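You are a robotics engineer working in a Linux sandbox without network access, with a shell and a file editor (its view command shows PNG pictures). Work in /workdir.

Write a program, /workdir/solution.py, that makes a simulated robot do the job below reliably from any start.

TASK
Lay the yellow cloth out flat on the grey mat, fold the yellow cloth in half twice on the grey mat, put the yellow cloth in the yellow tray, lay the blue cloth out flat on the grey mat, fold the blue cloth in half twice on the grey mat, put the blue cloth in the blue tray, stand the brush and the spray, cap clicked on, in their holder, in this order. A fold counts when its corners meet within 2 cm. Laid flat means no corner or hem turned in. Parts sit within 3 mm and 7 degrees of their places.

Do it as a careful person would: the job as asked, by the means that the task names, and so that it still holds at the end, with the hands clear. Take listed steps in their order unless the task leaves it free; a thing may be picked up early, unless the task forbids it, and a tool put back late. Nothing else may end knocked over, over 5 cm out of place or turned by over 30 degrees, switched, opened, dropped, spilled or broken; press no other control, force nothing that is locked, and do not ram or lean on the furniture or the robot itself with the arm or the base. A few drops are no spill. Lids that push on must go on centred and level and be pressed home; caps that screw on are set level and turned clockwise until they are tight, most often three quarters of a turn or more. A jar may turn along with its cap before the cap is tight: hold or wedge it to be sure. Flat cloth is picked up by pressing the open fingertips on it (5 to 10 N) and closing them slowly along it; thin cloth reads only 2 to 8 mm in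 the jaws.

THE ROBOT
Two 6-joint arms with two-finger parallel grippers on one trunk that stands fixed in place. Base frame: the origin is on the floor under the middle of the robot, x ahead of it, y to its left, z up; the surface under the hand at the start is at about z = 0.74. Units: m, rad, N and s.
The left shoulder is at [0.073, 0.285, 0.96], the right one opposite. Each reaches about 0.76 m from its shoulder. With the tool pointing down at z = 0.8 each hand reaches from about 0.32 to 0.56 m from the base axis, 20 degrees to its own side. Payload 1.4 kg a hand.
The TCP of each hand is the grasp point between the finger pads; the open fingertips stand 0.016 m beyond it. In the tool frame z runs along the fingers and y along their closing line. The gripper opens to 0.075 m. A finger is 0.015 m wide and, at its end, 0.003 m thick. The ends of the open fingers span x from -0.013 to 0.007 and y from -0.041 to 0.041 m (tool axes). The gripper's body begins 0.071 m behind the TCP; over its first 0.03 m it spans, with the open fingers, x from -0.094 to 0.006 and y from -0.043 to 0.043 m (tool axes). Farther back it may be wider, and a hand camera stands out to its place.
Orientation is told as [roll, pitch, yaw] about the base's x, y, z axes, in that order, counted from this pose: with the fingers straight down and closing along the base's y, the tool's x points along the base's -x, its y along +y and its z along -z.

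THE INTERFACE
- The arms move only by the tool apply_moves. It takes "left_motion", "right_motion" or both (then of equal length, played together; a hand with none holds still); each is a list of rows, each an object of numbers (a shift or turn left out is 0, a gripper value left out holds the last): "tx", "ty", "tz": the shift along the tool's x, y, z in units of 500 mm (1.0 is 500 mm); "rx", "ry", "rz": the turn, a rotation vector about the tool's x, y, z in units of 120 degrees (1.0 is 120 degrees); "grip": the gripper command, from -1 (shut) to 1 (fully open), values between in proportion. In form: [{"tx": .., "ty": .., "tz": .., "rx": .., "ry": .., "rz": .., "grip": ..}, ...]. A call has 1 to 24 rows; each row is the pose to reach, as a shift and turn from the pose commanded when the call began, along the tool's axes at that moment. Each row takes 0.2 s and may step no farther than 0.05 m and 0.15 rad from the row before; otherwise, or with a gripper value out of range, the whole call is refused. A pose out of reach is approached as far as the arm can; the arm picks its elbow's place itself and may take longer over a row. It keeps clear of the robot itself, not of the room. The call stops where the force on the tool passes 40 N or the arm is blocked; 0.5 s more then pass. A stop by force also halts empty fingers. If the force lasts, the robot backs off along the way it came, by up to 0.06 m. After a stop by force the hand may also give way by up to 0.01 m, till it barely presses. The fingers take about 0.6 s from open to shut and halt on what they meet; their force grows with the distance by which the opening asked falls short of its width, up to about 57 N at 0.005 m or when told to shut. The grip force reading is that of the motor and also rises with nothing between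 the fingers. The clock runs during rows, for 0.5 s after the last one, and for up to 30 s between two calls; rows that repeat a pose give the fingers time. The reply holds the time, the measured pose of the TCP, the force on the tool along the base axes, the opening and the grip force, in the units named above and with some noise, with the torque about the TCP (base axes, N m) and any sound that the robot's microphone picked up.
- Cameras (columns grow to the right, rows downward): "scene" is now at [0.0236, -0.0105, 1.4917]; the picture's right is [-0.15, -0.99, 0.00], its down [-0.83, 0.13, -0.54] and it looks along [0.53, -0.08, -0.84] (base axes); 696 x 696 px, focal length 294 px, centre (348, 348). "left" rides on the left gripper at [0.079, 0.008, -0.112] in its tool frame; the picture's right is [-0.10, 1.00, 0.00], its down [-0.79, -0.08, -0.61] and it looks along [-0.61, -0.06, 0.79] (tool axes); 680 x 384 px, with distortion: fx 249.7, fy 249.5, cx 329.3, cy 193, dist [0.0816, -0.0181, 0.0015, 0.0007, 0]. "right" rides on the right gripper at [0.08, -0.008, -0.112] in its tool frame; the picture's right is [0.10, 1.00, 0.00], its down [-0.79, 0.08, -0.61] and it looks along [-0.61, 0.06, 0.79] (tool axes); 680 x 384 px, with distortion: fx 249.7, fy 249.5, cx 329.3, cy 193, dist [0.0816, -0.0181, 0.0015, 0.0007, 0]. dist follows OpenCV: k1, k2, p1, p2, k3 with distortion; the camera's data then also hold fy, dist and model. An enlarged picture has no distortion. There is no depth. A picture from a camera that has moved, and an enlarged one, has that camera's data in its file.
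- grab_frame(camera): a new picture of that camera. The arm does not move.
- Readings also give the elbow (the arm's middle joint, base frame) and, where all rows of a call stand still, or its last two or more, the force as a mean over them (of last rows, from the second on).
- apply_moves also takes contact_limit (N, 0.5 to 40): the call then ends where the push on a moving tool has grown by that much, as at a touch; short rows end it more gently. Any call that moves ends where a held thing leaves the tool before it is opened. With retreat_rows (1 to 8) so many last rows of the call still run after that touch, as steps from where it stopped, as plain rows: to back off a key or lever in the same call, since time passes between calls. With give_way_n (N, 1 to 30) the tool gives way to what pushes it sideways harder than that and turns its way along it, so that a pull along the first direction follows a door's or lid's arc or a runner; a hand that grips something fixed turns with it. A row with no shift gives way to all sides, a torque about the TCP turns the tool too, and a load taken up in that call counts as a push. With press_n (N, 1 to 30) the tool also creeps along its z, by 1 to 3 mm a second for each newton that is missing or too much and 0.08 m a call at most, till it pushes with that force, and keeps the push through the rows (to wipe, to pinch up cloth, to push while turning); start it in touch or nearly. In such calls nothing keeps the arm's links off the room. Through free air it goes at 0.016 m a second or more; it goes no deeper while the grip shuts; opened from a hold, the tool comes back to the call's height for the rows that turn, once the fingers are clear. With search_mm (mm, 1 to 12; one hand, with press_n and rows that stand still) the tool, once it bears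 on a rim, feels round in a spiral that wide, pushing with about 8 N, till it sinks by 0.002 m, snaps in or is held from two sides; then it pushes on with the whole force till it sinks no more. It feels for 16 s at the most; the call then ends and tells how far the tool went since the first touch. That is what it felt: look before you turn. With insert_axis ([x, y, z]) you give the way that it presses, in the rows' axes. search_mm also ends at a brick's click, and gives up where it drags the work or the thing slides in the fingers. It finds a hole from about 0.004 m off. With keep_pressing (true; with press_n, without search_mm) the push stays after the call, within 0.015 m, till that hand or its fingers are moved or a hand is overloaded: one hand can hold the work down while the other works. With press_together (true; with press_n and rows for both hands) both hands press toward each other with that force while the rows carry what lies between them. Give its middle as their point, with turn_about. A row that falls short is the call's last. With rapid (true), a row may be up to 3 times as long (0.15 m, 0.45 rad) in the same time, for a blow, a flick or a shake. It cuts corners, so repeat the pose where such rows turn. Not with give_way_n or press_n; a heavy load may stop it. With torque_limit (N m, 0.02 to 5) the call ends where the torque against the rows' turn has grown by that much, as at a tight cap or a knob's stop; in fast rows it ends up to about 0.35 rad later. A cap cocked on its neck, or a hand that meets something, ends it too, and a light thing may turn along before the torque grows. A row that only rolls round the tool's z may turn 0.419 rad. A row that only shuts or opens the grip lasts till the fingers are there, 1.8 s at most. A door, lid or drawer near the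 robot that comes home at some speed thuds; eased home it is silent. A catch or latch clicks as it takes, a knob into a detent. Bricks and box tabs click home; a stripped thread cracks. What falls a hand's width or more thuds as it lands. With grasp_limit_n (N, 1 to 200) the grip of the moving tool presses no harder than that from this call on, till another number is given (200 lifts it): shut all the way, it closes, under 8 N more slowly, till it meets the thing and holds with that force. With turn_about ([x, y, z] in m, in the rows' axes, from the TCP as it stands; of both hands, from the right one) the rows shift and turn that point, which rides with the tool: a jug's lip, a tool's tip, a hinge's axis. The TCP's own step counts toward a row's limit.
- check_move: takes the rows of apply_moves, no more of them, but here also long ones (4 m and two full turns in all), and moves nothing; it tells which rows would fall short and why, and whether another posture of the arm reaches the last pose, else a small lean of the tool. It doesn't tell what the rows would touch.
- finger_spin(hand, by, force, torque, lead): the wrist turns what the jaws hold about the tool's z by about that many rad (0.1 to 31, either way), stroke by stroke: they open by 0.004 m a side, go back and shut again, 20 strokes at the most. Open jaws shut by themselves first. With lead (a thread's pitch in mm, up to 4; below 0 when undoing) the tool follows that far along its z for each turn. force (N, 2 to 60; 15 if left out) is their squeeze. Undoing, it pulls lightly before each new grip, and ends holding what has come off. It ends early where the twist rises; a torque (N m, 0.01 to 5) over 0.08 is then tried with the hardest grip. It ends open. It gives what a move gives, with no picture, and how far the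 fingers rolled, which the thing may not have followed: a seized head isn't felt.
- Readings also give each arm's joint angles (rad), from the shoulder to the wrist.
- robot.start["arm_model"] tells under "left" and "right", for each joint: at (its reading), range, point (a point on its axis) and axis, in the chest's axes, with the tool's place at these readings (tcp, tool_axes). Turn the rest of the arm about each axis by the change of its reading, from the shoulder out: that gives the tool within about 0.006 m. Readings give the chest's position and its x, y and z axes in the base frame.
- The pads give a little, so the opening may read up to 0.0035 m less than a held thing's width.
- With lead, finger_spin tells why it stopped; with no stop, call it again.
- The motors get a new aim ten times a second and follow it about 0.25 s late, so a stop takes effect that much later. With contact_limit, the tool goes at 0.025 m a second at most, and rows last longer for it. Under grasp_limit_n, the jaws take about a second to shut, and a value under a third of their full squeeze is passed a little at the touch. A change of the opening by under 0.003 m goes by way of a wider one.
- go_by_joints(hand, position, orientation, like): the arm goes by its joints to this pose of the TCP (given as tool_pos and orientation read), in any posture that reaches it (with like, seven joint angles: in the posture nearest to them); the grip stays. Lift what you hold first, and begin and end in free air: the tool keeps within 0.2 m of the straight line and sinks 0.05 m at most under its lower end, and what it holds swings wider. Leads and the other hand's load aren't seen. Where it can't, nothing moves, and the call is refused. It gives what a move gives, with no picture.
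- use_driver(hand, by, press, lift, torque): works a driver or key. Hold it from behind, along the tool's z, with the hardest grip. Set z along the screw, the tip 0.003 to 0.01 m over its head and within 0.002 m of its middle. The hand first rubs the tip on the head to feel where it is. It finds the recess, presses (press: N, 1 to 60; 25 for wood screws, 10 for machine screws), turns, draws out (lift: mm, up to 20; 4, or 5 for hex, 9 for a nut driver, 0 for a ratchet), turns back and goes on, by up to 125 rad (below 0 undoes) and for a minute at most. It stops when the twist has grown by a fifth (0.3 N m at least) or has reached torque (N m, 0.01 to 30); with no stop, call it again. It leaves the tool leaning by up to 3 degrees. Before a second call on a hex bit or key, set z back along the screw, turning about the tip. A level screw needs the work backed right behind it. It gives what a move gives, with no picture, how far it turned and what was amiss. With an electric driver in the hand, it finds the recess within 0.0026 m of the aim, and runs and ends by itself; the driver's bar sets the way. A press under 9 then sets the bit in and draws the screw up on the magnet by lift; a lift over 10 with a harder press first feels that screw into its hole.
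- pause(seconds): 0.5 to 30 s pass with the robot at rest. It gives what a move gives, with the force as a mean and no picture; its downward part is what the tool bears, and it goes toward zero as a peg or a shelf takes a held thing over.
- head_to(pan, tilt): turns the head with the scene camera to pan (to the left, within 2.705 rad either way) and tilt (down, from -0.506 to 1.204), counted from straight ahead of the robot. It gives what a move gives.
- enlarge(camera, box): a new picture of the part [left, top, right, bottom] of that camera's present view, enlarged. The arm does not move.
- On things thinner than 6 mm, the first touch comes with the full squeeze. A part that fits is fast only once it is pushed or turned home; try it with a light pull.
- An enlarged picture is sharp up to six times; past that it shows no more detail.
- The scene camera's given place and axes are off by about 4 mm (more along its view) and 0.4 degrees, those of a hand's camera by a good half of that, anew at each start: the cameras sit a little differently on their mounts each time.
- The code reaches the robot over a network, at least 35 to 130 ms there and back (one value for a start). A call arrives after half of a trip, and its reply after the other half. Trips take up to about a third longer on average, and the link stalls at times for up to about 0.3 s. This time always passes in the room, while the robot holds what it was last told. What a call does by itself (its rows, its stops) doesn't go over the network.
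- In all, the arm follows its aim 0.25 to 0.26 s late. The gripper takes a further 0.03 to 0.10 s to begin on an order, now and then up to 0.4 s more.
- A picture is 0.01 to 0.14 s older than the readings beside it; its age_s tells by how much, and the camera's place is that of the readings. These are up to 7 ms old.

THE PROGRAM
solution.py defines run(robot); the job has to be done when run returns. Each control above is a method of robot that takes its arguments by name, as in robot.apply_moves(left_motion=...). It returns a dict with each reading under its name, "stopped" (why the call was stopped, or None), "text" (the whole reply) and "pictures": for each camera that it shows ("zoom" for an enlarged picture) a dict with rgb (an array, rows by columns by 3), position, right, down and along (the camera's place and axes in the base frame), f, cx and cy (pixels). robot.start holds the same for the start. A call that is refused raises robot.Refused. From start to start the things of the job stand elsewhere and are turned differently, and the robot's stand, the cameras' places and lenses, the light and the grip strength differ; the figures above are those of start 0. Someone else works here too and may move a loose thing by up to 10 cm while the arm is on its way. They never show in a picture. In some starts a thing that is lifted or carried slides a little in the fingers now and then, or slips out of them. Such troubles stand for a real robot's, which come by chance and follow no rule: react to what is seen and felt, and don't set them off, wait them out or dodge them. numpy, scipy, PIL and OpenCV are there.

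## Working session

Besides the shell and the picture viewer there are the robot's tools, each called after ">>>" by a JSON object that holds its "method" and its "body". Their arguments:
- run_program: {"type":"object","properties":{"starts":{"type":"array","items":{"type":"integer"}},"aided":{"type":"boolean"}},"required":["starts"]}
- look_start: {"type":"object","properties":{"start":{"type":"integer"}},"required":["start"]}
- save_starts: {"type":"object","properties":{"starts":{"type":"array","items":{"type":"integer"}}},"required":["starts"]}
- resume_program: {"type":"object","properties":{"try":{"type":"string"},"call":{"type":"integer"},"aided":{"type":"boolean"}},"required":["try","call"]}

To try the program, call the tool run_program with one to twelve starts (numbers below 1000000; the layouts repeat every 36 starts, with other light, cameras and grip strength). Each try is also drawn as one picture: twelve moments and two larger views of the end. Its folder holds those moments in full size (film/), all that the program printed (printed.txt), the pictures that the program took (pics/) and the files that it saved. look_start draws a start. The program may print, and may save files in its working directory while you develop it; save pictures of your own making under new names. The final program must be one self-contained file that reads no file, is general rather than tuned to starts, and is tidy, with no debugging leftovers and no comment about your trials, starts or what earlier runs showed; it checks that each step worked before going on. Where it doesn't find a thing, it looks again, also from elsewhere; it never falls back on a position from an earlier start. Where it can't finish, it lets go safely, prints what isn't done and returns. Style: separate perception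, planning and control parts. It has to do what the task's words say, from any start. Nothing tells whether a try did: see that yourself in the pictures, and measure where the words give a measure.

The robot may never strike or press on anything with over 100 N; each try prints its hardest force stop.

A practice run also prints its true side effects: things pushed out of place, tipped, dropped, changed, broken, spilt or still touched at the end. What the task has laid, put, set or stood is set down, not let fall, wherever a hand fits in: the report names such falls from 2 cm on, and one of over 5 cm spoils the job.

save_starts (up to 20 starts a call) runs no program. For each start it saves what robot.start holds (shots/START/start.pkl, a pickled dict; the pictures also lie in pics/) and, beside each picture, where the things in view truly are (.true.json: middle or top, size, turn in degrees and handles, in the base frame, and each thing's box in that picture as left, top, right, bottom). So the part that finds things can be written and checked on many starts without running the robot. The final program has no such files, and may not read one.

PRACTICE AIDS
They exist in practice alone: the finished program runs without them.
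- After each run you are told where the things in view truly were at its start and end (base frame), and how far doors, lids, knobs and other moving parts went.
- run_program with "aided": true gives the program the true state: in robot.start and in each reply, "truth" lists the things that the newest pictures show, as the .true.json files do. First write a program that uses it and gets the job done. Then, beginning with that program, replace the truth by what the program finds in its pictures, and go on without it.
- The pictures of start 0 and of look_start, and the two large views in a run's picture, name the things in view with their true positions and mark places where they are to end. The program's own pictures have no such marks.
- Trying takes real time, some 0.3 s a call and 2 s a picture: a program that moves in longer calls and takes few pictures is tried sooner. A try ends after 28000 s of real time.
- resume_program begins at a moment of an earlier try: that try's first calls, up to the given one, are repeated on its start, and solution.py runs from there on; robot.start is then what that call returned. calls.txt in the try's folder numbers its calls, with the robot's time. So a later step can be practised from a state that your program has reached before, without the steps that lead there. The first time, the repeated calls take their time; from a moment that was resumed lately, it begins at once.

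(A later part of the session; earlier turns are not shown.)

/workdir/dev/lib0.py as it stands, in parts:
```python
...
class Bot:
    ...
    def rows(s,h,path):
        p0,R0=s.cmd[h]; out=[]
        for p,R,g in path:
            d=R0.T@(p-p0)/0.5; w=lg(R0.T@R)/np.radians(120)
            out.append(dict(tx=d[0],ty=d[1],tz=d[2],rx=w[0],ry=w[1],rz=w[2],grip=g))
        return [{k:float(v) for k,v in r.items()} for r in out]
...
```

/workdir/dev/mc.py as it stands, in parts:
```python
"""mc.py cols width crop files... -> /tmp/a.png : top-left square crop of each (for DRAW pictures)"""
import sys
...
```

>>> {"method": "run_program", "body": {"starts": [120,121,122,123,124,125,126,127,128,129,130,131]}}

```text
start 120: the program ran to its end; ended at 740 s after 558 calls; force stops 0; side effects: none; picture: runs/071_start120/film.png
truly, at the start (base frame, m): yellow cloth middle [0.353, 0.289, 0.754]; grey mat top [0.433, 0.06, 0.74], turned -90.0 degrees; yellow tray top [0.573, 0.332, 0.744], turned -90.0 degrees; blue cloth middle [0.369, -0.241, 0.755]; blue tray top [0.573, -0.212, 0.744], turned -90.0 degrees; screen spray middle [0.317, -0.435, 0.786], turned 21.0 degrees; dust brush middle [0.304, -0.31, 0.787], turned 169.0 degrees; spray cap middle [0.384, -0.343, 0.754], turned -131.0 degrees; blue tray middle [0.573, -0.212, 0.75], turned -90.0 degrees; mended phone middle [0.468, -0.515, 0.748], turned -174.0 degrees; parcel box inner wall middle [0.418, -0.598, 0.741], turned to -0.0 degrees (shut 90.0, open 0.0); parcel box wall top middle [0.418, -0.625, 0.741], turned to -0.0 degrees (shut 90.0, open 0.0)
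truly, at the end (base frame, m): yellow cloth middle [0.443, 0.053, 0.744]; grey mat top [0.433, 0.06, 0.74], turned -90.0 degrees; yellow tray top [0.573, 0.332, 0.744], turned -90.0 degrees; blue cloth middle [0.369, -0.241, 0.755]; blue tray top [0.573, -0.212, 0.744], turned -90.0 degrees; screen spray middle [0.317, -0.435, 0.786], turned 21.0 degrees; dust brush middle [0.304, -0.31, 0.787], turned 169.0 degrees; spray cap middle [0.384, -0.343, 0.754], turned -131.0 degrees
truly, parts that move: parcel box inner wall turns from 90 (shut) to 0 (open) degrees: -0 at the start, -0 to -0 on the way, -0 at the end; parcel box wall top turns from 90 (shut) to 0 (open) degrees: -0 at the start, -0 to -0 on the way, -0 at the end

start 121: the program ran to its end; ended at 739 s after 490 calls; force stops 0; side effects: none; picture: runs/071_start121/film.png
truly, at the start (base frame, m): yellow cloth middle [0.448, 0.404, 0.755]; grey mat top [0.533, 0.11, 0.74], turned -90.0 degrees; yellow tray top [0.673, 0.382, 0.744], turned -90.0 degrees; blue cloth middle [0.5, -0.191, 0.752]; blue tray top [0.673, -0.162, 0.744], turned -90.0 degrees; screen spray middle [0.402, -0.389, 0.786], turned 169.0 degrees; dust brush middle [0.43, -0.274, 0.787], turned -73.0 degrees; spray cap middle [0.403, -0.223, 0.754], turned 161.0 degrees; parcel box right front ear middle [0.397, -0.601, 0.741], turned to -0.0 degrees (shut 90.0, open 0.0); parcel box inner wall middle [0.518, -0.548, 0.741], turned to -0.0 degrees (shut 90.0, open 0.0); parcel box right side middle [0.397, -0.693, 0.741], turned to 0.0 degrees (shut 90.0, open 0.0); parcel box wall top middle [0.518, -0.575, 0.741], turned to -0.0 degrees (shut 90.0, open 0.0); parcel box front wall middle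 [0.518, -0.603, 0.741], turned to -0.0 degrees (shut 90.0, open 0.0); mended phone middle [0.568, -0.465, 0.748], turned -174.0 degrees; parcel box middle [0.518, -0.693, 0.741], turned -180.0 degrees; parcel box right back ear middle [0.398, -0.784, 0.741], turned to 0.0 degrees (shut 90.0, open 0.0)
truly, at the end (base frame, m): yellow cloth middle [0.522, 0.121, 0.742]; grey mat top [0.533, 0.11, 0.74], turned -90.0 degrees; yellow tray top [0.673, 0.382, 0.744], turned -90.0 degrees; blue cloth middle [0.5, -0.191, 0.752]; blue tray top [0.673, -0.162, 0.744], turned -90.0 degrees; screen spray middle [0.402, -0.389, 0.786], turned 169.0 degrees; dust brush middle [0.43, -0.274, 0.787], turned -73.0 degrees; spray cap middle [0.403, -0.223, 0.754], turned 161.0 degrees
truly, parts that move: parcel box right front ear turns from 90 (shut) to 0 (open) degrees: -0 at the start, -0 to -0 on the way, -0 at the end; parcel box inner wall turns from 90 (shut) to 0 (open) degrees: -0 at the start, -0 to -0 on the way, -0 at the end; parcel box right side turns from 90 (shut) to 0 (open) degrees: 0 at the start, 0 to 0 on the way, 0 at the end; parcel box wall top turns from 90 (shut) to 0 (open) degrees: -0 at the start, -0 to -0 on the way, -0 at the end; parcel box front wall turns from 90 (shut) to 0 (open) degrees: -0 at the start, -0 to -0 on the way, -0 at the end; parcel box right back ear turns from 90 (shut) to 0 (open) degrees: 0 at the start, 0 to 0 on the way, 0 at the end

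start 122: the program ran to its end; ended at 717 s after 524 calls; force stops 0; side effects: none; picture: runs/071_start122/film.png
truly, at the start (base frame, m): yellow cloth middle [0.393, 0.193, 0.755]; grey mat top [0.483, -0.04, 0.74], turned -90.0 degrees; yellow tray top [0.623, 0.232, 0.744], turned -90.0 degrees; blue cloth middle [0.402, -0.343, 0.759]; blue tray top [0.623, -0.312, 0.744], turned -90.0 degrees; screen spray middle [0.317, -0.538, 0.786], turned 133.0 degrees; dust brush middle [0.368, -0.482, 0.787], turned 178.0 degrees; spray cap middle [0.322, -0.45, 0.754], turned 148.0 degrees; blue tray middle [0.623, -0.312, 0.75], turned -90.0 degrees; mended phone middle [0.518, -0.615, 0.748], turned -174.0 degrees; parcel box inner wall middle [0.468, -0.698, 0.741], turned to -0.0 degrees (shut 90.0, open 0.0); parcel box wall top middle [0.468, -0.725, 0.741], turned to -0.0 degrees (shut 90.0, open 0.0); parcel box right front ear middle [0.347, -0.751, 0.741], turned to -0.0 degrees (shut 90.0, open 0.0)
truly, at the end (base frame, m): yellow cloth middle [0.51, -0.008, 0.742]; grey mat top [0.483, -0.04, 0.74], turned -90.0 degrees; yellow tray top [0.623, 0.232, 0.744], turned -90.0 degrees; blue cloth middle [0.402, -0.343, 0.759]; blue tray top [0.623, -0.312, 0.744], turned -90.0 degrees; screen spray middle [0.317, -0.538, 0.786], turned 133.0 degrees; dust brush middle [0.368, -0.482, 0.787], turned 178.0 degrees; spray cap middle [0.322, -0.45, 0.754], turned 148.0 degrees
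truly, parts that move: parcel box inner wall turns from 90 (shut) to 0 (open) degrees: -0 at the start, -0 to -0 on the way, -0 at the end; parcel box wall top turns from 90 (shut) to 0 (open) degrees: -0 at the start, -0 to -0 on the way, -0 at the end; parcel box right front ear turns from 90 (shut) to 0 (open) degrees: -0 at the start, -0 to -0 on the way, -0 at the end

start 123: the program ran to its end; ended at 789 s after 575 calls; force stops 1, the hardest at 40 N; side effects: none; picture: runs/071_start123/film.png
truly, at the start (base frame, m): yellow cloth middle [0.421, 0.478, 0.754]; grey mat top [0.483, 0.16, 0.74], turned -90.0 degrees; yellow tray top [0.623, 0.432, 0.744], turned -90.0 degrees; blue cloth middle [0.45, -0.141, 0.752]; blue tray top [0.623, -0.112, 0.744], turned -90.0 degrees; screen spray middle [0.365, -0.236, 0.786], turned 67.0 degrees; dust brush middle [0.363, -0.338, 0.787], turned 53.0 degrees; spray cap middle [0.307, -0.26, 0.754], turned 34.0 degrees; blue tray middle [0.623, -0.112, 0.75], turned -90.0 degrees; mended phone middle [0.518, -0.415, 0.748], turned -174.0 degrees; yellow tray middle [0.623, 0.432, 0.75], turned -90.0 degrees
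truly, at the end (base frame, m): yellow cloth middle [0.421, 0.111, 0.746]; grey mat top [0.483, 0.16, 0.74], turned -90.0 degrees; yellow tray top [0.623, 0.432, 0.744], turned -90.0 degrees; blue cloth middle [0.45, -0.141, 0.752]; blue tray top [0.623, -0.112, 0.744], turned -90.0 degrees; screen spray middle [0.365, -0.236, 0.786], turned 67.0 degrees; dust brush middle [0.363, -0.338, 0.787], turned 53.0 degrees; spray cap middle [0.307, -0.26, 0.754], turned 34.0 degrees; mended phone middle [0.518, -0.415, 0.748], turned -174.0 degrees
truly, parts that move: parcel box right front ear turns from 90 (shut) to 0 (open) degrees: -0 at the start, -0 to -0 on the way, -0 at the end

start 124: the program ran to its end; ended at 739 s after 544 calls; force stops 0; side effects: none; picture: runs/071_start124/film.png
truly, at the start (base frame, m): yellow cloth middle [0.402, 0.423, 0.753]; grey mat top [0.483, 0.11, 0.74], turned -90.0 degrees; yellow tray top [0.623, 0.382, 0.744], turned -90.0 degrees; blue cloth middle [0.405, -0.171, 0.757]; blue tray top [0.623, -0.162, 0.744], turned -90.0 degrees; screen spray middle [0.34, -0.292, 0.786], turned 80.0 degrees; dust brush middle [0.614, -0.431, 0.787], turned 140.0 degrees; spray cap middle [0.327, -0.354, 0.754], turned 39.0 degrees; parcel box right front ear middle [0.347, -0.601, 0.741], turned to -0.0 degrees (shut 90.0, open 0.0); parcel box inner wall middle [0.468, -0.548, 0.741], turned to -0.0 degrees (shut 90.0, open 0.0); parcel box wall top middle [0.468, -0.575, 0.741], turned to -0.0 degrees (shut 90.0, open 0.0); parcel box right side middle [0.347, -0.693, 0.741], turned to 0.0 degrees (shut 90.0, open 0.0); parcel box front wall middle [0.468, -0.603, 0.741], turned to -0.0 degrees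 (shut 90.0, open 0.0); mended phone middle [0.518, -0.465, 0.748], turned -174.0 degrees; parcel box middle [0.468, -0.693, 0.741], turned -180.0 degrees; parcel box right back ear middle [0.348, -0.784, 0.741], turned to 0.0 degrees (shut 90.0, open 0.0)
truly, at the end (base frame, m): yellow cloth middle [0.434, 0.134, 0.742]; grey mat top [0.483, 0.11, 0.74], turned -90.0 degrees; yellow tray top [0.623, 0.382, 0.744], turned -90.0 degrees; blue cloth middle [0.405, -0.171, 0.757]; blue tray top [0.623, -0.162, 0.744], turned -90.0 degrees; screen spray middle [0.34, -0.292, 0.786], turned 80.0 degrees; dust brush middle [0.614, -0.431, 0.787], turned 140.0 degrees; spray cap middle [0.327, -0.354, 0.754], turned 39.0 degrees
truly, parts that move: parcel box right front ear turns from 90 (shut) to 0 (open) degrees: -0 at the start, -0 to -0 on the way, -0 at the end; parcel box inner wall turns from 90 (shut) to 0 (open) degrees: -0 at the start, -0 to -0 on the way, -0 at the end; parcel box wall top turns from 90 (shut) to 0 (open) degrees: -0 at the start, -0 to -0 on the way, -0 at the end; parcel box right side turns from 90 (shut) to 0 (open) degrees: 0 at the start, 0 to 0 on the way, 0 at the end; parcel box front wall turns from 90 (shut) to 0 (open) degrees: -0 at the start, -0 to -0 on the way, -0 at the end; parcel box right back ear turns from 90 (shut) to 0 (open) degrees: 0 at the start, 0 to 0 on the way, 0 at the end

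start 125: the program ran to its end; ended at 721 s after 492 calls; force stops 0; side effects: none; picture: runs/071_start125/film.png
truly, at the start (base frame, m): yellow cloth middle [0.403, 0.353, 0.754]; grey mat top [0.483, 0.11, 0.74], turned -90.0 degrees; blue cloth middle [0.45, -0.191, 0.752]; blue tray top [0.623, -0.162, 0.744], turned -90.0 degrees; screen spray middle [0.371, -0.214, 0.786], turned -74.0 degrees; dust brush middle [0.386, -0.367, 0.787], turned 15.0 degrees; spray cap middle [0.338, -0.289, 0.754], turned -102.0 degrees; parcel box right front ear middle [0.347, -0.601, 0.741], turned to -0.0 degrees (shut 90.0, open 0.0); parcel box inner wall middle [0.468, -0.548, 0.741], turned to -0.0 degrees (shut 90.0, open 0.0); parcel box wall top middle [0.468, -0.575, 0.741], turned to -0.0 degrees (shut 90.0, open 0.0); parcel box right side middle [0.347, -0.693, 0.741], turned to 0.0 degrees (shut 90.0, open 0.0); parcel box front wall middle [0.468, -0.603, 0.741], turned to -0.0 degrees (shut 90.0, open 0.0); mended phone middle [0.518, -0.465, 0.748], turned -174.0 degrees; parcel box middle [0.468, -0.693, 0.741], turned -180.0 degrees; parcel box right back ear middle [0.348, -0.784, 0.741], turned to 0.0 degrees (shut 90.0, open 0.0); parcel box left front ear middle [0.589, -0.601, 0.741], turned to -0.0 degrees (shut 90.0, open 0.0)
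truly, at the end (base frame, m): yellow cloth middle [0.481, 0.083, 0.743]; grey mat top [0.483, 0.11, 0.74], turned -90.0 degrees; yellow tray top [0.623, 0.382, 0.744], turned -90.0 degrees; blue cloth middle [0.45, -0.191, 0.752]; blue tray top [0.623, -0.162, 0.744], turned -90.0 degrees; screen spray middle [0.371, -0.214, 0.786], turned -74.0 degrees; dust brush middle [0.386, -0.367, 0.787], turned 15.0 degrees; spray cap middle [0.338, -0.289, 0.754], turned -102.0 degrees
truly, parts that move: parcel box right front ear turns from 90 (shut) to 0 (open) degrees: -0 at the start, -0 to -0 on the way, -0 at the end; parcel box inner wall turns from 90 (shut) to 0 (open) degrees: -0 at the start, -0 to -0 on the way, -0 at the end; parcel box wall top turns from 90 (shut) to 0 (open) degrees: -0 at the start, -0 to -0 on the way, -0 at the end; parcel box right side turns from 90 (shut) to 0 (open) degrees: 0 at the start, 0 to 0 on the way, 0 at the end; parcel box front wall turns from 90 (shut) to 0 (open) degrees: -0 at the start, -0 to -0 on the way, -0 at the end; parcel box right back ear turns from 90 (shut) to 0 (open) degrees: 0 at the start, 0 to 0 on the way, 0 at the end; parcel box left front ear turns from 90 (shut) to 0 (open) degrees: -0 at the start, -0 to -0 on the way, -0 at the end

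start 126: the program ran to its end; ended at 455 s after 343 calls; force stops 0; side effects: none; picture: runs/071_start126/film.png
truly, at the start (base frame, m): yellow cloth middle [0.354, 0.324, 0.754]; grey mat top [0.433, 0.06, 0.74], turned -90.0 degrees; yellow tray top [0.573, 0.332, 0.744], turned -90.0 degrees; blue cloth middle [0.4, -0.241, 0.752]; blue tray top [0.573, -0.212, 0.744], turned -90.0 degrees; screen spray middle [0.338, -0.423, 0.786], turned -16.0 degrees; dust brush middle [0.292, -0.349, 0.787], turned 158.0 degrees; spray cap middle [0.269, -0.402, 0.754], turned 160.0 degrees; blue tray middle [0.573, -0.212, 0.75], turned -90.0 degrees; mended phone middle [0.468, -0.515, 0.748], turned -174.0 degrees; parcel box inner wall middle [0.418, -0.598, 0.741], turned to -0.0 degrees (shut 90.0, open 0.0)
truly, at the end (base frame, m): yellow cloth middle [0.354, 0.324, 0.754]; yellow tray top [0.573, 0.332, 0.744], turned -90.0 degrees; blue cloth middle [0.451, 0.075, 0.742]; blue tray top [0.573, -0.212, 0.744], turned -90.0 degrees; screen spray middle [0.338, -0.423, 0.786], turned -16.0 degrees; dust brush middle [0.292, -0.349, 0.787], turned 158.0 degrees; spray cap middle [0.269, -0.402, 0.754], turned 160.0 degrees; yellow tray middle [0.573, 0.332, 0.75], turned -90.0 degrees; blue tray middle [0.573, -0.212, 0.75], turned -90.0 degrees
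truly, parts that move: parcel box inner wall turns from 90 (shut) to 0 (open) degrees: -0 at the start, -0 to -0 on the way, -0 at the end; parcel box wall top turns from 90 (shut) to 0 (open) degrees: -0 at the start, -0 to -0 on the way, -0 at the end; parcel box front wall turns from 90 (shut) to 0 (open) degrees: -0 at the start, -0 to -0 on the way, -0 at the end; parcel box left front ear turns from 90 (shut) to 0 (open) degrees: -0 at the start, -0 to -0 on the way, -0 at the end; parcel box right front ear turns from 90 (shut) to 0 (open) degrees: -0 at the start, -0 to -0 on the way, -0 at the end

start 127: the program ran to its end; ended at 731 s after 515 calls; force stops 0; side effects: none; picture: runs/071_start127/film.png
truly, at the start (base frame, m): yellow cloth middle [0.419, 0.328, 0.753]; grey mat top [0.483, 0.06, 0.74], turned -90.0 degrees; yellow tray top [0.623, 0.332, 0.744], turned -90.0 degrees; blue cloth middle [0.45, -0.241, 0.752]; blue tray top [0.623, -0.212, 0.744], turned -90.0 degrees; screen spray middle [0.357, -0.418, 0.786], turned 149.0 degrees; dust brush middle [0.384, -0.338, 0.787], turned -142.0 degrees; spray cap middle [0.327, -0.477, 0.754], turned -48.0 degrees; parcel box right front ear middle [0.347, -0.651, 0.741], turned to -0.0 degrees (shut 90.0, open 0.0); parcel box inner wall middle [0.468, -0.598, 0.741], turned to -0.0 degrees (shut 90.0, open 0.0); parcel box wall top middle [0.468, -0.625, 0.741], turned to -0.0 degrees (shut 90.0, open 0.0); parcel box right side middle [0.347, -0.743, 0.741], turned to 0.0 degrees (shut 90.0, open 0.0); mended phone middle [0.518, -0.515, 0.748], turned -174.0 degrees; parcel box front wall middle [0.468, -0.653, 0.741], turned to -0.0 degrees (shut 90.0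, open 0.0); parcel box middle [0.468, -0.743, 0.741], turned -180.0 degrees; parcel box right back ear middle [0.348, -0.834, 0.741], turned to 0.0 degrees (shut 90.0, open 0.0)
truly, at the end (base frame, m): yellow cloth middle [0.42, 0.328, 0.753]; grey mat top [0.483, 0.06, 0.74], turned -90.0 degrees; yellow tray top [0.623, 0.332, 0.744], turned -90.0 degrees; blue cloth middle [0.463, 0.006, 0.744]; blue tray top [0.623, -0.212, 0.744], turned -90.0 degrees; screen spray middle [0.357, -0.418, 0.786], turned 149.0 degrees; dust brush middle [0.384, -0.338, 0.787], turned -142.0 degrees; spray cap middle [0.327, -0.477, 0.754], turned -48.0 degrees
truly, parts that move: parcel box right front ear turns from 90 (shut) to 0 (open) degrees: -0 at the start, -0 to -0 on the way, -0 at the end; parcel box inner wall turns from 90 (shut) to 0 (open) degrees: -0 at the start, -0 to -0 on the way, -0 at the end; parcel box wall top turns from 90 (shut) to 0 (open) degrees: -0 at the start, -0 to -0 on the way, -0 at the end; parcel box right side turns from 90 (shut) to 0 (open) degrees: 0 at the start, 0 to 0 on the way, 0 at the end; parcel box front wall turns from 90 (shut) to 0 (open) degrees: -0 at the start, -0 to -0 on the way, -0 at the end; parcel box right back ear turns from 90 (shut) to 0 (open) degrees: 0 at the start, 0 to 0 on the way, 0 at the end; parcel box left front ear turns from 90 (shut) to 0 (open) degrees: -0 at the start, -0 to -0 on the way, -0 at the end

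start 128: the program ran to its end; ended at 730 s after 517 calls; force stops 0; side effects: none; picture: runs/071_start128/film.png
truly, at the start (base frame, m): yellow cloth middle [0.342, 0.362, 0.754]; grey mat top [0.433, 0.06, 0.74], turned -90.0 degrees; yellow tray top [0.573, 0.332, 0.744], turned -90.0 degrees; blue cloth middle [0.4, -0.241, 0.752]; blue tray top [0.573, -0.212, 0.744], turned -90.0 degrees; screen spray middle [0.277, -0.451, 0.786], turned 22.0 degrees; dust brush middle [0.486, -0.442, 0.787], turned -42.0 degrees; spray cap middle [0.334, -0.324, 0.754], turned -141.0 degrees; parcel box right front ear middle [0.297, -0.651, 0.741], turned to -0.0 degrees (shut 90.0, open 0.0); parcel box inner wall middle [0.418, -0.598, 0.741], turned to -0.0 degrees (shut 90.0, open 0.0); parcel box wall top middle [0.418, -0.625, 0.741], turned to -0.0 degrees (shut 90.0, open 0.0); mended phone middle [0.468, -0.515, 0.748], turned -174.0 degrees; parcel box front wall middle [0.418, -0.653, 0.741], turned to -0.0 degrees (shut 90.0, open 0.0); parcel box right side middle [0.297, -0.743, 0.741], turned to 0.0 degrees (shut 90.0, open 0.0); parcel box middle [0.418, -0.743, 0.741], turned -180.0 degrees; parcel box left front ear middle [0.539, -0.651, 0.741], turned to -0.0 degrees (shut 90.0, open 0.0)
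truly, at the end (base frame, m): yellow cloth middle [0.342, 0.362, 0.754]; grey mat top [0.433, 0.06, 0.74], turned -90.0 degrees; yellow tray top [0.573, 0.332, 0.744], turned -90.0 degrees; blue cloth middle [0.408, 0.068, 0.744]; blue tray top [0.573, -0.215, 0.744], turned -88.0 degrees; screen spray middle [0.277, -0.451, 0.786], turned 22.0 degrees; dust brush middle [0.486, -0.442, 0.787], turned -42.0 degrees; spray cap middle [0.334, -0.324, 0.754], turned -141.0 degrees
truly, parts that move: parcel box right front ear turns from 90 (shut) to 0 (open) degrees: -0 at the start, -0 to -0 on the way, -0 at the end; parcel box inner wall turns from 90 (shut) to 0 (open) degrees: -0 at the start, -0 to -0 on the way, -0 at the end; parcel box wall top turns from 90 (shut) to 0 (open) degrees: -0 at the start, -0 to -0 on the way, -0 at the end; parcel box front wall turns from 90 (shut) to 0 (open) degrees: -0 at the start, -0 to -0 on the way, -0 at the end; parcel box right side turns from 90 (shut) to 0 (open) degrees: 0 at the start, 0 to 0 on the way, 0 at the end; parcel box left front ear turns from 90 (shut) to 0 (open) degrees: -0 at the start, -0 to -0 on the way, -0 at the end

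start 129: the program ran to its end; ended at 740 s after 538 calls; force stops 0; side effects: none; picture: runs/071_start129/film.png
truly, at the start (base frame, m): yellow cloth middle [0.362, 0.428, 0.755]; grey mat top [0.433, 0.11, 0.74], turned -90.0 degrees; yellow tray top [0.573, 0.382, 0.744], turned -90.0 degrees; blue cloth middle [0.334, -0.16, 0.753]; blue tray top [0.573, -0.162, 0.744], turned -90.0 degrees; screen spray middle [0.304, -0.408, 0.786], turned 77.0 degrees; dust brush middle [0.32, -0.254, 0.787], turned -80.0 degrees; spray cap middle [0.268, -0.342, 0.754], turned 71.0 degrees; blue tray middle [0.573, -0.162, 0.75], turned -90.0 degrees; mended phone middle [0.468, -0.465, 0.748], turned -174.0 degrees; parcel box inner wall middle [0.418, -0.548, 0.741], turned to -0.0 degrees (shut 90.0, open 0.0); yellow tray middle [0.573, 0.382, 0.75], turned -90.0 degrees; parcel box wall top middle [0.418, -0.575, 0.741], turned to -0.0 degrees (shut 90.0, open 0.0)
truly, at the end (base frame, m): yellow cloth middle [0.362, 0.428, 0.755]; grey mat top [0.433, 0.11, 0.74], turned -90.0 degrees; yellow tray top [0.573, 0.382, 0.744], turned -90.0 degrees; blue cloth middle [0.423, 0.165, 0.746]; blue tray top [0.573, -0.162, 0.744], turned -90.0 degrees; screen spray middle [0.304, -0.408, 0.786], turned 77.0 degrees; dust brush middle [0.32, -0.254, 0.787], turned -80.0 degrees; spray cap middle [0.268, -0.342, 0.754], turned 71.0 degrees; mended phone middle [0.468, -0.465, 0.748], turned -174.0 degrees
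truly, parts that move: parcel box inner wall turns from 90 (shut) to 0 (open) degrees: -0 at the start, -0 to -0 on the way, -0 at the end; parcel box wall top turns from 90 (shut) to 0 (open) degrees: -0 at the start, -0 to -0 on the way, -0 at the end

start 130: the program ran to its end; ended at 790 s after 581 calls; force stops 0; side effects: none; picture: runs/071_start130/film.png
truly, at the start (base frame, m): yellow cloth middle [0.352, 0.311, 0.753]; grey mat top [0.433, 0.01, 0.74], turned -90.0 degrees; yellow tray top [0.573, 0.282, 0.744], turned -90.0 degrees; blue cloth middle [0.331, -0.28, 0.752]; blue tray top [0.573, -0.262, 0.744], turned -90.0 degrees; screen spray middle [0.303, -0.497, 0.786], turned -67.0 degrees; dust brush middle [0.297, -0.365, 0.787], turned 25.0 degrees; spray cap middle [0.336, -0.438, 0.754], turned -127.0 degrees; blue tray middle [0.573, -0.262, 0.75], turned -90.0 degrees; mended phone middle [0.468, -0.565, 0.748], turned -174.0 degrees
truly, at the end (base frame, m): yellow cloth middle [0.352, 0.311, 0.753]; grey mat top [0.433, 0.01, 0.74], turned -90.0 degrees; yellow tray top [0.573, 0.282, 0.744], turned -90.0 degrees; blue cloth middle [0.419, 0.094, 0.746]; blue tray top [0.573, -0.262, 0.744], turned -90.0 degrees; screen spray middle [0.303, -0.497, 0.786], turned -67.0 degrees; dust brush middle [0.297, -0.365, 0.787], turned 25.0 degrees; spray cap middle [0.336, -0.438, 0.754], turned -127.0 degrees
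truly, parts that move: parcel box inner wall turns from 90 (shut) to 0 (open) degrees: -0 at the start, -0 to -0 on the way, -0 at the end; parcel box wall top turns from 90 (shut) to 0 (open) degrees: -0 at the start, -0 to -0 on the way, -0 at the end

start 131: the program ran to its end; ended at 745 s after 529 calls; force stops 0; side effects: none; picture: runs/071_start131/film.png
truly, at the start (base frame, m): yellow cloth middle [0.463, 0.255, 0.753]; grey mat top [0.533, 0.01, 0.74], turned -90.0 degrees; yellow tray top [0.673, 0.282, 0.744], turned -90.0 degrees; blue cloth middle [0.457, -0.269, 0.754]; blue tray top [0.673, -0.262, 0.744], turned -90.0 degrees; screen spray middle [0.423, -0.392, 0.786], turned -87.0 degrees; dust brush middle [0.468, -0.47, 0.787], turned -86.0 degrees; spray cap middle [0.385, -0.496, 0.754], turned -22.0 degrees; parcel box right front ear middle [0.397, -0.701, 0.741], turned to -0.0 degrees (shut 90.0, open 0.0); parcel box inner wall middle [0.518, -0.648, 0.741], turned to -0.0 degrees (shut 90.0, open 0.0); parcel box right side middle [0.397, -0.793, 0.741], turned to 0.0 degrees (shut 90.0, open 0.0); parcel box wall top middle [0.518, -0.675, 0.741], turned to -0.0 degrees (shut 90.0, open 0.0)
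truly, at the end (base frame, m): yellow cloth middle [0.461, 0.257, 0.753]; grey mat top [0.533, 0.01, 0.74], turned -90.0 degrees; yellow tray top [0.673, 0.282, 0.744], turned -90.0 degrees; blue cloth middle [0.412, 0.126, 0.744]; blue tray top [0.673, -0.262, 0.744], turned -90.0 degrees; screen spray middle [0.423, -0.392, 0.786], turned -87.0 degrees; dust brush middle [0.468, -0.47, 0.787], turned -86.0 degrees; spray cap middle [0.385, -0.496, 0.754], turned -22.0 degrees
truly, parts that move: parcel box right front ear turns from 90 (shut) to 0 (open) degrees: -0 at the start, -0 to -0 on the way, -0 at the end; parcel box inner wall turns from 90 (shut) to 0 (open) degrees: -0 at the start, -0 to -0 on the way, -0 at the end; parcel box right side turns from 90 (shut) to 0 (open) degrees: 0 at the start, 0 to 0 on the way, 0 at the end; parcel box wall top turns from 90 (shut) to 0 (open) degrees: -0 at the start, -0 to -0 on the way, -0 at the end
```

```bash
cd /workdir; for n in $(seq 120 131); do cp runs/071_start$n/cal.pk cal/$n.pk; done; grep -H -E "FAILED|Traceback|SNAGGED|  ! " runs/071_*/log.txt | cut -c1-200; tail -20 runs/071_start126/log.txt | cut -c1-250
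cat > dev/f3.py <<'EOF'
import sys,glob,re
for f in sorted(glob.glob(f'/workdir/runs/{sys.argv[1]}_*/log.txt')):
    L=open(f).read().split('\n')
    for i,l in enumerate(L):
        if l.startswith('VARIANT'):
            blk=[]
            for m in L[i+1:]:
                blk.append(m)
                if m.startswith('STATE'): break
            g=lambda p:[m for m in blk if m.startswith(p)]
            w=[re.search(r' w=(\S+)',m).group(1) for m in g(' closed')+g(' squeezed')]
            tilt=[re.search(r'tilt=(\S+)',m).group(1) for m in g(' landed')[:1]+g(' carried')[:1]]
            seen=[re.search(r'(\w+ d\d+ A=\d+ len \[.*?\] cgap \[.*?\] hgap \d+)',m).group(1) for m in g('SEEN')]
            print(f.split('start')[1][:3], l[8:], (g(' fold2') or [''])[0][7:].replace("'",''), 'w',w,'tilt',tilt, seen[-1:] , blk[-1])
EOF
python3 dev/f3.py 071
```

```text
runs/071_start120/log.txt:FAILED time
runs/071_start121/log.txt:FAILED time
runs/071_start122/log.txt:   ! 165 apply_moves stopped in row 6 (left hand): the held thing left the tool; the commanded pose is now the measured one []
runs/071_start122/log.txt:   ! 236 apply_moves stopped in row 7 (left hand): the held thing left the tool; the commanded pose is now the measured one []
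runs/071_start122/log.txt:   ! 333 apply_moves stopped in row 7 (right hand): the held thing left the tool; the commanded pose is now the measured one []
runs/071_start122/log.txt:FAILED time
runs/071_start123/log.txt:   ! 551 apply_moves stopped in row 3 (left hand): the force on the tool passed its limit at 40 N (the readings are from after the stop); the commanded pose is now the measur
runs/071_start123/log.txt:FAILED time
runs/071_start124/log.txt:FAILED time
runs/071_start125/log.txt:   ! 426 apply_moves right hand out of reach, approached as far as the arm can row 1 (row 1: the arm can't take that pose from this posture; short by 0.0 m and 0.052 rad) []
runs/071_start125/log.txt:FAILED time
runs/071_start126/log.txt:   ! 314 apply_moves right hand out of reach, approached as far as the arm can row 1 (row 1: the arm would meet the other arm; short by 0.028 m and 0.035 rad) []
runs/071_start126/log.txt:   ! 315 apply_moves right hand out of reach, approached as far as the arm can row 1 (row 1: the arm would meet the other arm; short by 0.091 m and 0.105 rad) []
runs/071_start126/log.txt:   ! 316 apply_moves right hand out of reach, approached as far as the arm can row 1 (row 1: the arm would meet the other arm; short by 0.146 m and 0.175 rad) []
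runs/071_start126/log.txt:   ! 317 apply_moves right hand out of reach, approached as far as the arm can row 1 (row 1: the arm would meet the other arm; short by 0.099 m and 0.122 rad) []
runs/071_start126/log.txt:   ! 318 apply_moves right hand out of reach, approached as far as the arm can row 1 (row 1: the arm would meet the other arm; short by 0.126 m and 0.157 rad) []
runs/071_start126/log.txt:   ! 319 apply_moves right hand out of reach, approached as far as the arm can row 1 (row 1: the arm would meet the other arm; short by 0.102 m and 0.122 rad) []
runs/071_start126/log.txt:   ! 320 apply_moves right hand out of reach, approached as far as the arm can row 1 (row 1: the arm would meet the other arm; short by 0.113 m and 0.157 rad) []
runs/071_start126/log.txt:   ! 321 apply_moves right hand out of reach, approached as far as the arm can row 1 (row 1: the arm would meet the other arm; short by 0.129 m and 0.175 rad) []
runs/071_start126/log.txt:   ! 322 apply_moves right hand out of reach, approached as far as the arm can row 1 (row 1: the arm would meet the other arm; short by 0.149 m and 0.192 rad) []
runs/071_start126/log.txt:   ! 323 apply_moves right hand out of reach, approached as far as the arm can row 1 (row 1: the arm would meet the other arm; short by 0.119 m and 0.157 rad) []
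runs/071_start126/log.txt:   ! 324 apply_moves right hand out of reach, approached as far as the arm can row 1 (row 1: the arm would meet the other arm; short by 0.125 m and 0.175 rad) []
runs/071_start126/log.txt:   ! 325 apply_moves right hand out of reach, approached as far as the arm can row 1 (row 1: the arm would meet the other arm; short by 0.138 m and 0.192 rad) []
runs/071_start126/log.txt:   ! 326 apply_moves right hand out of reach, approached as far as the arm can row 1 (row 1: the arm would meet the other arm; short by 0.142 m and 0.209 rad) []
runs/071_start126/log.txt:   ! 327 apply_moves right hand out of reach, approached as far as the arm can row 1 (row 1: the arm would meet the other arm; short by 0.116 m and 0.192 rad) []
runs/071_start126/log.txt:   ! 328 apply_moves right hand out of reach, approached as far as the arm can row 1 (row 1: the arm would meet the other arm; short by 0.122 m and 0.192 rad) []
runs/071_start126/log.txt:   ! 329 apply_moves right hand out of reach, approached as far as the arm can row 1 (row 1: the arm would meet the other arm; short by 0.121 m and 0.192 rad) []
runs/071_start126/log.txt:   ! 330 apply_moves right hand out of reach, approached as far as the arm can row 1 (row 1: the arm would meet the other arm; short by 0.123 m and 0.192 rad) []
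runs/071_start126/log.txt:   ! 331 apply_moves right hand out of reach, approached as far as the arm can row 1 (row 1: the arm would meet the other arm; short by 0.119 m and 0.192 rad) []
runs/071_start126/log.txt:FAILED the blue tray was not found
runs/071_start127/log.txt:FAILED time
runs/071_start128/log.txt:   ! 468 apply_moves right hand out of reach, approached as far as the arm can row 1 (row 1: the arm can't take that pose from this posture; short by 0.0 m and 0.07 rad) []
runs/071_start128/log.txt:FAILED time
runs/071_start129/log.txt:FAILED time
runs/071_start130/log.txt:   ! 490 apply_moves left hand out of reach, approached as far as the arm can row 1 (row 1: the arm would meet the other arm; short by 0.032 m and 0.052 rad) []
runs/071_start130/log.txt:   ! 491 apply_moves left hand out of reach, approached as far as the arm can row 1 (row 1: the arm would meet the other arm; short by 0.094 m and 0.14 rad) []
runs/071_start130/log.txt:   ! 492 apply_moves left hand out of reach, approached as far as the arm can row 1 (row 1: the arm would meet the other arm; short by 0.147 m and 0.244 rad) []
runs/071_start130/log.txt:   ! 493 apply_moves left hand out of reach, approached as far as the arm can row 1 (row 1: the arm would meet the other arm; short by 0.096 m and 0.157 rad) []
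runs/071_start130/log.txt:   ! 494 apply_moves left hand out of reach, approached as far as the arm can row 1 (row 1: the arm would meet the other arm; short by 0.122 m and 0.209 rad) []
runs/071_start130/log.txt:   ! 495 apply_moves left hand out of reach, approached as far as the arm can row 1 (row 1: the arm would meet the other arm; short by 0.101 m and 0.175 rad) []
runs/071_start130/log.txt:   ! 496 apply_moves left hand out of reach, approached as far as the arm can row 1 (row 1: the arm would meet the other arm; short by 0.114 m and 0.192 rad) []
runs/071_start130/log.txt:   ! 497 apply_moves left hand out of reach, approached as far as the arm can row 1 (row 1: the arm would meet the other arm; short by 0.124 m and 0.227 rad) []
runs/071_start130/log.txt:   ! 498 apply_moves left hand out of reach, approached as far as the arm can row 1 (row 1: the arm would meet the other arm; short by 0.143 m and 0.262 rad) []
runs/071_start130/log.txt:   ! 499 apply_moves left hand out of reach, approached as far as the arm can row 1 (row 1: the arm would meet the other arm; short by 0.118 m and 0.209 rad) []
runs/071_start130/log.txt:   ! 500 apply_moves left hand out of reach, approached as far as the arm can row 1 (row 1: the arm would meet the other arm; short by 0.122 m and 0.227 rad) []
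runs/071_start130/log.txt:   ! 501 apply_moves left hand out of reach, approached as far as the arm can row 1 (row 1: the arm would meet the other arm; short by 0.129 m and 0.244 rad) []
runs/071_start130/log.txt:   ! 502 apply_moves left hand out of reach, approached as far as the arm can row 1 (row 1: the arm would meet the other arm; short by 0.128 m and 0.262 rad) []
runs/071_start130/log.txt:   ! 503 apply_moves left hand out of reach, approached as far as the arm can row 1 (row 1: the arm would meet the other arm; short by 0.13 m and 0.262 rad) []
runs/071_start130/log.txt:   ! 504 apply_moves left hand out of reach, approached as far as the arm can row 1 (row 1: the arm would meet the other arm; short by 0.126 m and 0.262 rad) []
runs/071_start130/log.txt: SNAGGED left
runs/071_start130/log.txt:FAILED time
runs/071_start131/log.txt:   ! 515 apply_moves stopped in row 8 (left hand): the held thing left the tool; the commanded pose is now the measured one []
runs/071_start131/log.txt:FAILED time
 slid l [0.584 0.177] z=1.6 tilt=-0.3 w=0.2 g=39 F=[-8.  2.  7.] | r [0.354 0.2  ] z=3.4 tilt=-0.9 w=0.1 g=39 F=[ 0. -2.  6.] t=428.7 #311 [[43.0, -4.0], [5.0, 1.0]] [[54.0, -4.0], [0.0, 0.0]]
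   ! 314 apply_moves right hand out of reach, approached as far as the arm can row 1 (row 1: the arm would meet the other arm; short by 0.028 m and 0.035 rad) []
   ! 315 apply_moves right hand out of reach, approached as far as the arm can row 1 (row 1: the arm would meet the other arm; short by 0.091 m and 0.105 rad) []
   ! 316 apply_moves right hand out of reach, approached as far as the arm can row 1 (row 1: the arm would meet the other arm; short by 0.146 m and 0.175 rad) []
   ! 317 apply_moves right hand out of reach, approached as far as the arm can row 1 (row 1: the arm would meet the other arm; short by 0.099 m and 0.122 rad) []
   ! 318 apply_moves right hand out of reach, approached as far as the arm can row 1 (row 1: the arm would meet the other arm; short by 0.126 m and 0.157 rad) []
   ! 319 apply_moves right hand out of reach, approached as far as the arm can row 1 (row 1: the arm would meet the other arm; short by 0.102 m and 0.122 rad) []
   ! 320 apply_moves right hand out of reach, approached as far as the arm can row 1 (row 1: the arm would meet the other arm; short by 0.113 m and 0.157 rad) []
   ! 321 apply_moves right hand out of reach, approached as far as the arm can row 1 (row 1: the arm would meet the other arm; short by 0.129 m and 0.175 rad) []
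   ! 322 apply_moves right hand out of reach, approached as far as the arm can row 1 (row 1: the arm would meet the other arm; short by 0.149 m and 0.192 rad) []
   ! 323 apply_moves right hand out of reach, approached as far as the arm can row 1 (row 1: the arm would meet the other arm; short by 0.119 m and 0.157 rad) []
   ! 324 apply_moves right hand out of reach, approached as far as the arm can row 1 (row 1: the arm would meet the other arm; short by 0.125 m and 0.175 rad) []
   ! 325 apply_moves right hand out of reach, approached as far as the arm can row 1 (row 1: the arm would meet the other arm; short by 0.138 m and 0.192 rad) []
   ! 326 apply_moves right hand out of reach, approached as far as the arm can row 1 (row 1: the arm would meet the other arm; short by 0.142 m and 0.209 rad) []
   ! 327 apply_moves right hand out of reach, approached as far as the arm can row 1 (row 1: the arm would meet the other arm; short by 0.116 m and 0.192 rad) []
   ! 328 apply_moves right hand out of reach, approached as far as the arm can row 1 (row 1: the arm would meet the other arm; short by 0.122 m and 0.192 rad) []
   ! 329 apply_moves right hand out of reach, approached as far as the arm can row 1 (row 1: the arm would meet the other arm; short by 0.121 m and 0.192 rad) []
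   ! 330 apply_moves right hand out of reach, approached as far as the arm can row 1 (row 1: the arm would meet the other arm; short by 0.123 m and 0.192 rad) []
   ! 331 apply_moves right hand out of reach, approached as far as the arm can row 1 (row 1: the arm would meet the other arm; short by 0.119 m and 0.192 rad) []
FAILED the blue tray was not found
120 0.03 0.03 -90.0 {left: ([0.388, 0.205], 0.7)} True w ['2.0', '1.9'] tilt ['-1.6', '32.8'] ['fold2 d020 A=184 len [148, 134, 138, 129] cgap [6, 2, 1, 14] hgap 11'] STATE 0
120 0.036 0.045 -92.0 {left: ([0.389, 0.206], 0.6)} True w ['3.6', '2.0'] tilt ['-1.9', '31.9'] ['fold2 d049 A=160 len [128, 120, 131, 125] cgap [4, 1, 2, 7] hgap 8'] STATE 3
122 0.042 0.03 -90.0 {right: ([0.433, 0.045], 0.3)} True w ['6.8', '6.8'] tilt ['-2.3', '39.6'] ['fold2 d020 A=167 len [136, 130, 124, 129] cgap [7, 4, 1, 1] hgap 3'] STATE 3
122 0.03 0.045 -90.0 {right: ([0.432, 0.053], 0.3)} True w ['2.9', '2.9'] tilt ['-2.6', '39.1'] ['fold2 d037 A=161 len [121, 135, 142, 113] cgap [1, 4, 12, 6] hgap 5'] STATE 3
123 0.03 0.045 -89.0 {left: ([0.406, 0.31], 0.4)} True w ['3.4', '3.4'] tilt ['-2.4', '39.4'] ['fold2 d034 A=169 len [130, 137, 127, 127] cgap [3, 3, 9, 0] hgap 5'] STATE 3
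123 0.036 0.03 -90.0 {left: ([0.412, 0.306], 0.3)} True w ['7.7'] tilt ['-2.1', '40.0'] ['fold2 d053 A=217 len [198, 124, 130, 164] cgap [30, 1, 1, 2] hgap 17'] STATE 0
123 0.042 0.045 -88.0 {left: ([0.414, 0.301], 0.3)} True w ['6.9', '6.9'] tilt ['-2.5', '38.9'] ['fold2 d076 A=189 len [141, 133, 141, 138] cgap [7, 3, 9, 4] hgap 2'] STATE 0
124 0.036 0.03 -89.0 {left: ([0.383, 0.248], 0.5)} True w ['3.0', '2.7'] tilt ['-1.7', '39.7'] ['fold2 d020 A=166 len [129, 128, 128, 129] cgap [3, 1, 2, 2] hgap 2'] STATE 3
124 0.042 0.045 -87.0 {left: ([0.416, 0.242], 0.5)} True w ['4.3', '2.7'] tilt ['-2.0', '31.8'] ['fold2 d069 A=182 len [134, 143, 130, 135] cgap [7, 4, 7, 3] hgap 3'] STATE 3
125 0.042 0.045 -91.0 {left: ([0.405, 0.257], 0.4)} True w ['5.4', '5.4'] tilt ['-2.2', '39.0'] ['fold2 d018 A=166 len [128, 129, 128, 131] cgap [3, 2, 1, 1] hgap 3'] STATE 3
125 0.03 0.03 -90.0 {left: ([0.406, 0.262], 0.6)} True w ['2.4', '2.4'] tilt ['-1.8', '39.7'] ['fold2 d031 A=171 len [135, 129, 130, 131] cgap [1, 9, 1, 5] hgap 5'] STATE 3
125 0.036 0.045 -92.0 {left: ([0.409, 0.261], 0.5)} True w ['4.2', '4.2'] tilt ['-2.1', '39.1'] ['fold2 d046 A=215 len [202, 125, 135, 144] cgap [20, 2, 1, 2] hgap 15'] STATE 0
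125 0.042 0.03 -88.0 {left: ([0.413, 0.255], 0.6)} True w ['10.0'] tilt ['-1.4', '40.2'] ['fold2 d057 A=233 len [230, 124, 136, 167] cgap [24, 2, 12, 3] hgap 17'] STATE 0
126 0.03 0.03 91.0 {left: ([0.424, -0.027], 0.2)} True w ['2.3', '2.3'] tilt ['2.5', '-39.6'] ['fold2 d024 A=214 len [162, 122, 128, 209] cgap [26, 1, 0, 5] hgap 16'] STATE 0
127 0.036 0.045 89.0 {left: ([0.408, -0.021], 0.1)} True w ['3.6', '3.6'] tilt ['2.6', '-39.1'] ['fold2 d020 A=171 len [128, 127, 135, 134] cgap [4, 1, 1, 4] hgap 2'] STATE 3
127 0.042 0.03 95.0 {left: ([0.429, -0.019], 0.2)} True w ['4.1', '4.1'] tilt ['2.0', '-39.5'] ['fold2 d037 A=172 len [141, 127, 125, 131] cgap [4, 6, 1, 2] hgap 6'] STATE 0
127 0.03 0.045 94.0 {left: ([0.427, -0.035], 0.2)} True w ['1.5', '1.5'] tilt ['3.0', '-38.9'] ['fold2 d056 A=233 len [227, 187, 131, 115] cgap [1, 40, 4, 2] hgap 16'] STATE 0
128 0.042 0.03 92.0 {left: ([0.431, -0.026], 0.2)} True w ['6.7', '6.7'] tilt ['2.0', '-39.7'] ['fold2 d024 A=171 len [132, 131, 129, 133] cgap [6, 4, 3, 1] hgap 2'] STATE 3
128 0.03 0.045 91.0 {left: ([0.427, -0.032], 0.2)} True w ['1.8'] tilt ['3.0', '-39.0'] ['fold2 d039 A=189 len [160, 140, 120, 134] cgap [6, 16, 0, 0] hgap 14'] STATE 0
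128 0.036 0.03 91.0 {left: ([0.424, -0.028], 0.2)} True w ['4.7', '4.7'] tilt ['1.8', '-39.8'] ['fold2 d058 A=177 len [130, 129, 138, 136] cgap [7, 1, 1, 5] hgap 5'] STATE 3
129 0.03 0.045 90.0 {left: ([0.414, -0.008], 0.1)} True w ['5.4', '2.1'] tilt ['2.9', '-38.7'] ['fold2 d018 A=175 len [131, 124, 135, 142] cgap [10, 1, 9, 3] hgap 5'] STATE 0
129 0.036 0.03 95.0 {left: ([0.432, -0.012], 0.1)} True w ['2.5', '2.2'] tilt ['2.0', '-39.5'] ['fold2 d035 A=173 len [130, 137, 129, 131] cgap [2, 8, 6, 1] hgap 3'] STATE 3
129 0.042 0.045 91.0 {left: ([0.419, -0.007], 0.1)} True w ['4.3', '2.3'] tilt ['2.9', '-38.9'] ['fold2 d054 A=168 len [129, 124, 127, 140] cgap [9, 1, 0, 9] hgap 5'] STATE 3
129 0.03 0.03 90.0 {left: ([0.416, -0.01], 0.1)} True w ['2.1', '1.7'] tilt ['1.7', '-39.4'] ['fold2 d069 A=172 len [132, 132, 127, 133] cgap [3, 2, 1, 4] hgap 4'] STATE 3
130 0.036 0.03 90.0 {left: ([0.413, -0.076], 0.3)} True w ['2.8', '2.8'] tilt ['2.2', '-39.7'] ['fold2 d018 A=171 len [135, 128, 131, 129] cgap [2, 5, 1, 2] hgap 6'] STATE 3
130 0.042 0.045 92.0 {left: ([0.419, -0.07], 0.3)} True w ['6.0', '6.0'] tilt ['2.6', '-39.2'] ['fold2 d039 A=165 len [133, 136, 116, 131] cgap [3, 8, 9, 1] hgap 6'] STATE 3
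130 0.03 0.03 90.0 {left: ([0.408, -0.079], 0.3)} True w ['8.9'] tilt ['1.8', '-39.8'] ['fold2 d072 A=199 len [145, 126, 127, 188] cgap [24, 2, 1, 5] hgap 13'] STATE 0
131 0.042 0.045 89.0 {left: ([0.423, -0.075], 0.4)} True w ['6.6', '2.1'] tilt ['2.9', '-39.2'] ['fold2 d018 A=177 len [130, 130, 136, 138] cgap [7, 1, 5, 1] hgap 5'] STATE 3
131 0.03 0.03 89.0 {left: ([0.419, -0.082], 0.4)} True w ['2.1', '1.3'] tilt ['1.9', '-39.6'] ['fold2 d039 A=197 len [175, 160, 122, 122] cgap [2, 34, 2, 2] hgap 18'] STATE 0
131 0.036 0.045 89.0 {left: ([0.421, -0.076], 0.4)} True w ['2.3'] tilt ['2.7', '-39.2'] ['fold2 d062 A=167 len [131, 127, 127, 131] cgap [6, 1, 6, 0] hgap 5'] STATE 3
```

```bash
cd /workdir && cat dev/mc.py; cat > dev/f4.py <<'EOF'
"""Rows of closed/down/free/over/fold2 for fold-2 attempts whose VARIANT line matches."""
import sys,glob,re,cv2,numpy as np
run,pat=sys.argv[1:3]; rows=[]
for d in sorted(glob.glob(f'/workdir/runs/{run}_*')):
    V=[l.strip() for l in open(d+'/log.txt') if l.startswith('VARIANT')]
    files=sorted(glob.glob(d+'/d*.jpg')); ends=[i for i,f in enumerate(files) if f.endswith('_fold2.jpg')]
    for v,i in zip(V,ends):
        if not re.search(pat,d[-3:]+' '+v[8:]+' '+files[i].split('/')[-1][:4]): continue
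        ims=[]
        for f in files[i-4:i+1]:
            im=cv2.imread(f)
            if 'snap' in f: im=cv2.resize(im,(353,200),interpolation=cv2.INTER_AREA)
            else: im=cv2.resize(im[:400,:400],(200,200),interpolation=cv2.INTER_AREA)
            ims.append(im)
        r=np.hstack(ims); r=np.pad(r,((0,0),(0,max(0,1459-r.shape[1])),(0,0)))[:,:1459].copy(); cv2.putText(r,d[-3:]+' '+v[8:]+' '+files[i].split('/')[-1][:4],(3,18),0,0.6,(0,255,0),2); rows.append(r)
cv2.imwrite('/tmp/a.png',np.vstack(rows)); print(len(rows))
EOF
python3 dev/f4.py 071 ' 0.036 '
```

```text
"""mc.py cols width crop files... -> /tmp/a.png : top-left square crop of each (for DRAW pictures)"""
import sys
from PIL import Image,ImageDraw
cols,w,c=map(int,sys.argv[1:4]); ims=[]
for f in sys.argv[4:]:
    i=Image.open(f).convert('RGB').crop((0,0,c,c)).resize((w,w),Image.LANCZOS); p=f.split('/'); ImageDraw.Draw(i).text((2,1),p[-2].replace('start','')+' '+p[-1][1:-4],fill=(255,80,255)); ims.append(i)
W=Image.new('RGB',(w*min(cols,len(ims)),w*((len(ims)+cols-1)//cols)))
for k,i in enumerate(ims): W.paste(i,(k%cols*w,k//cols*w))
W.save('/tmp/a.png')
9
```

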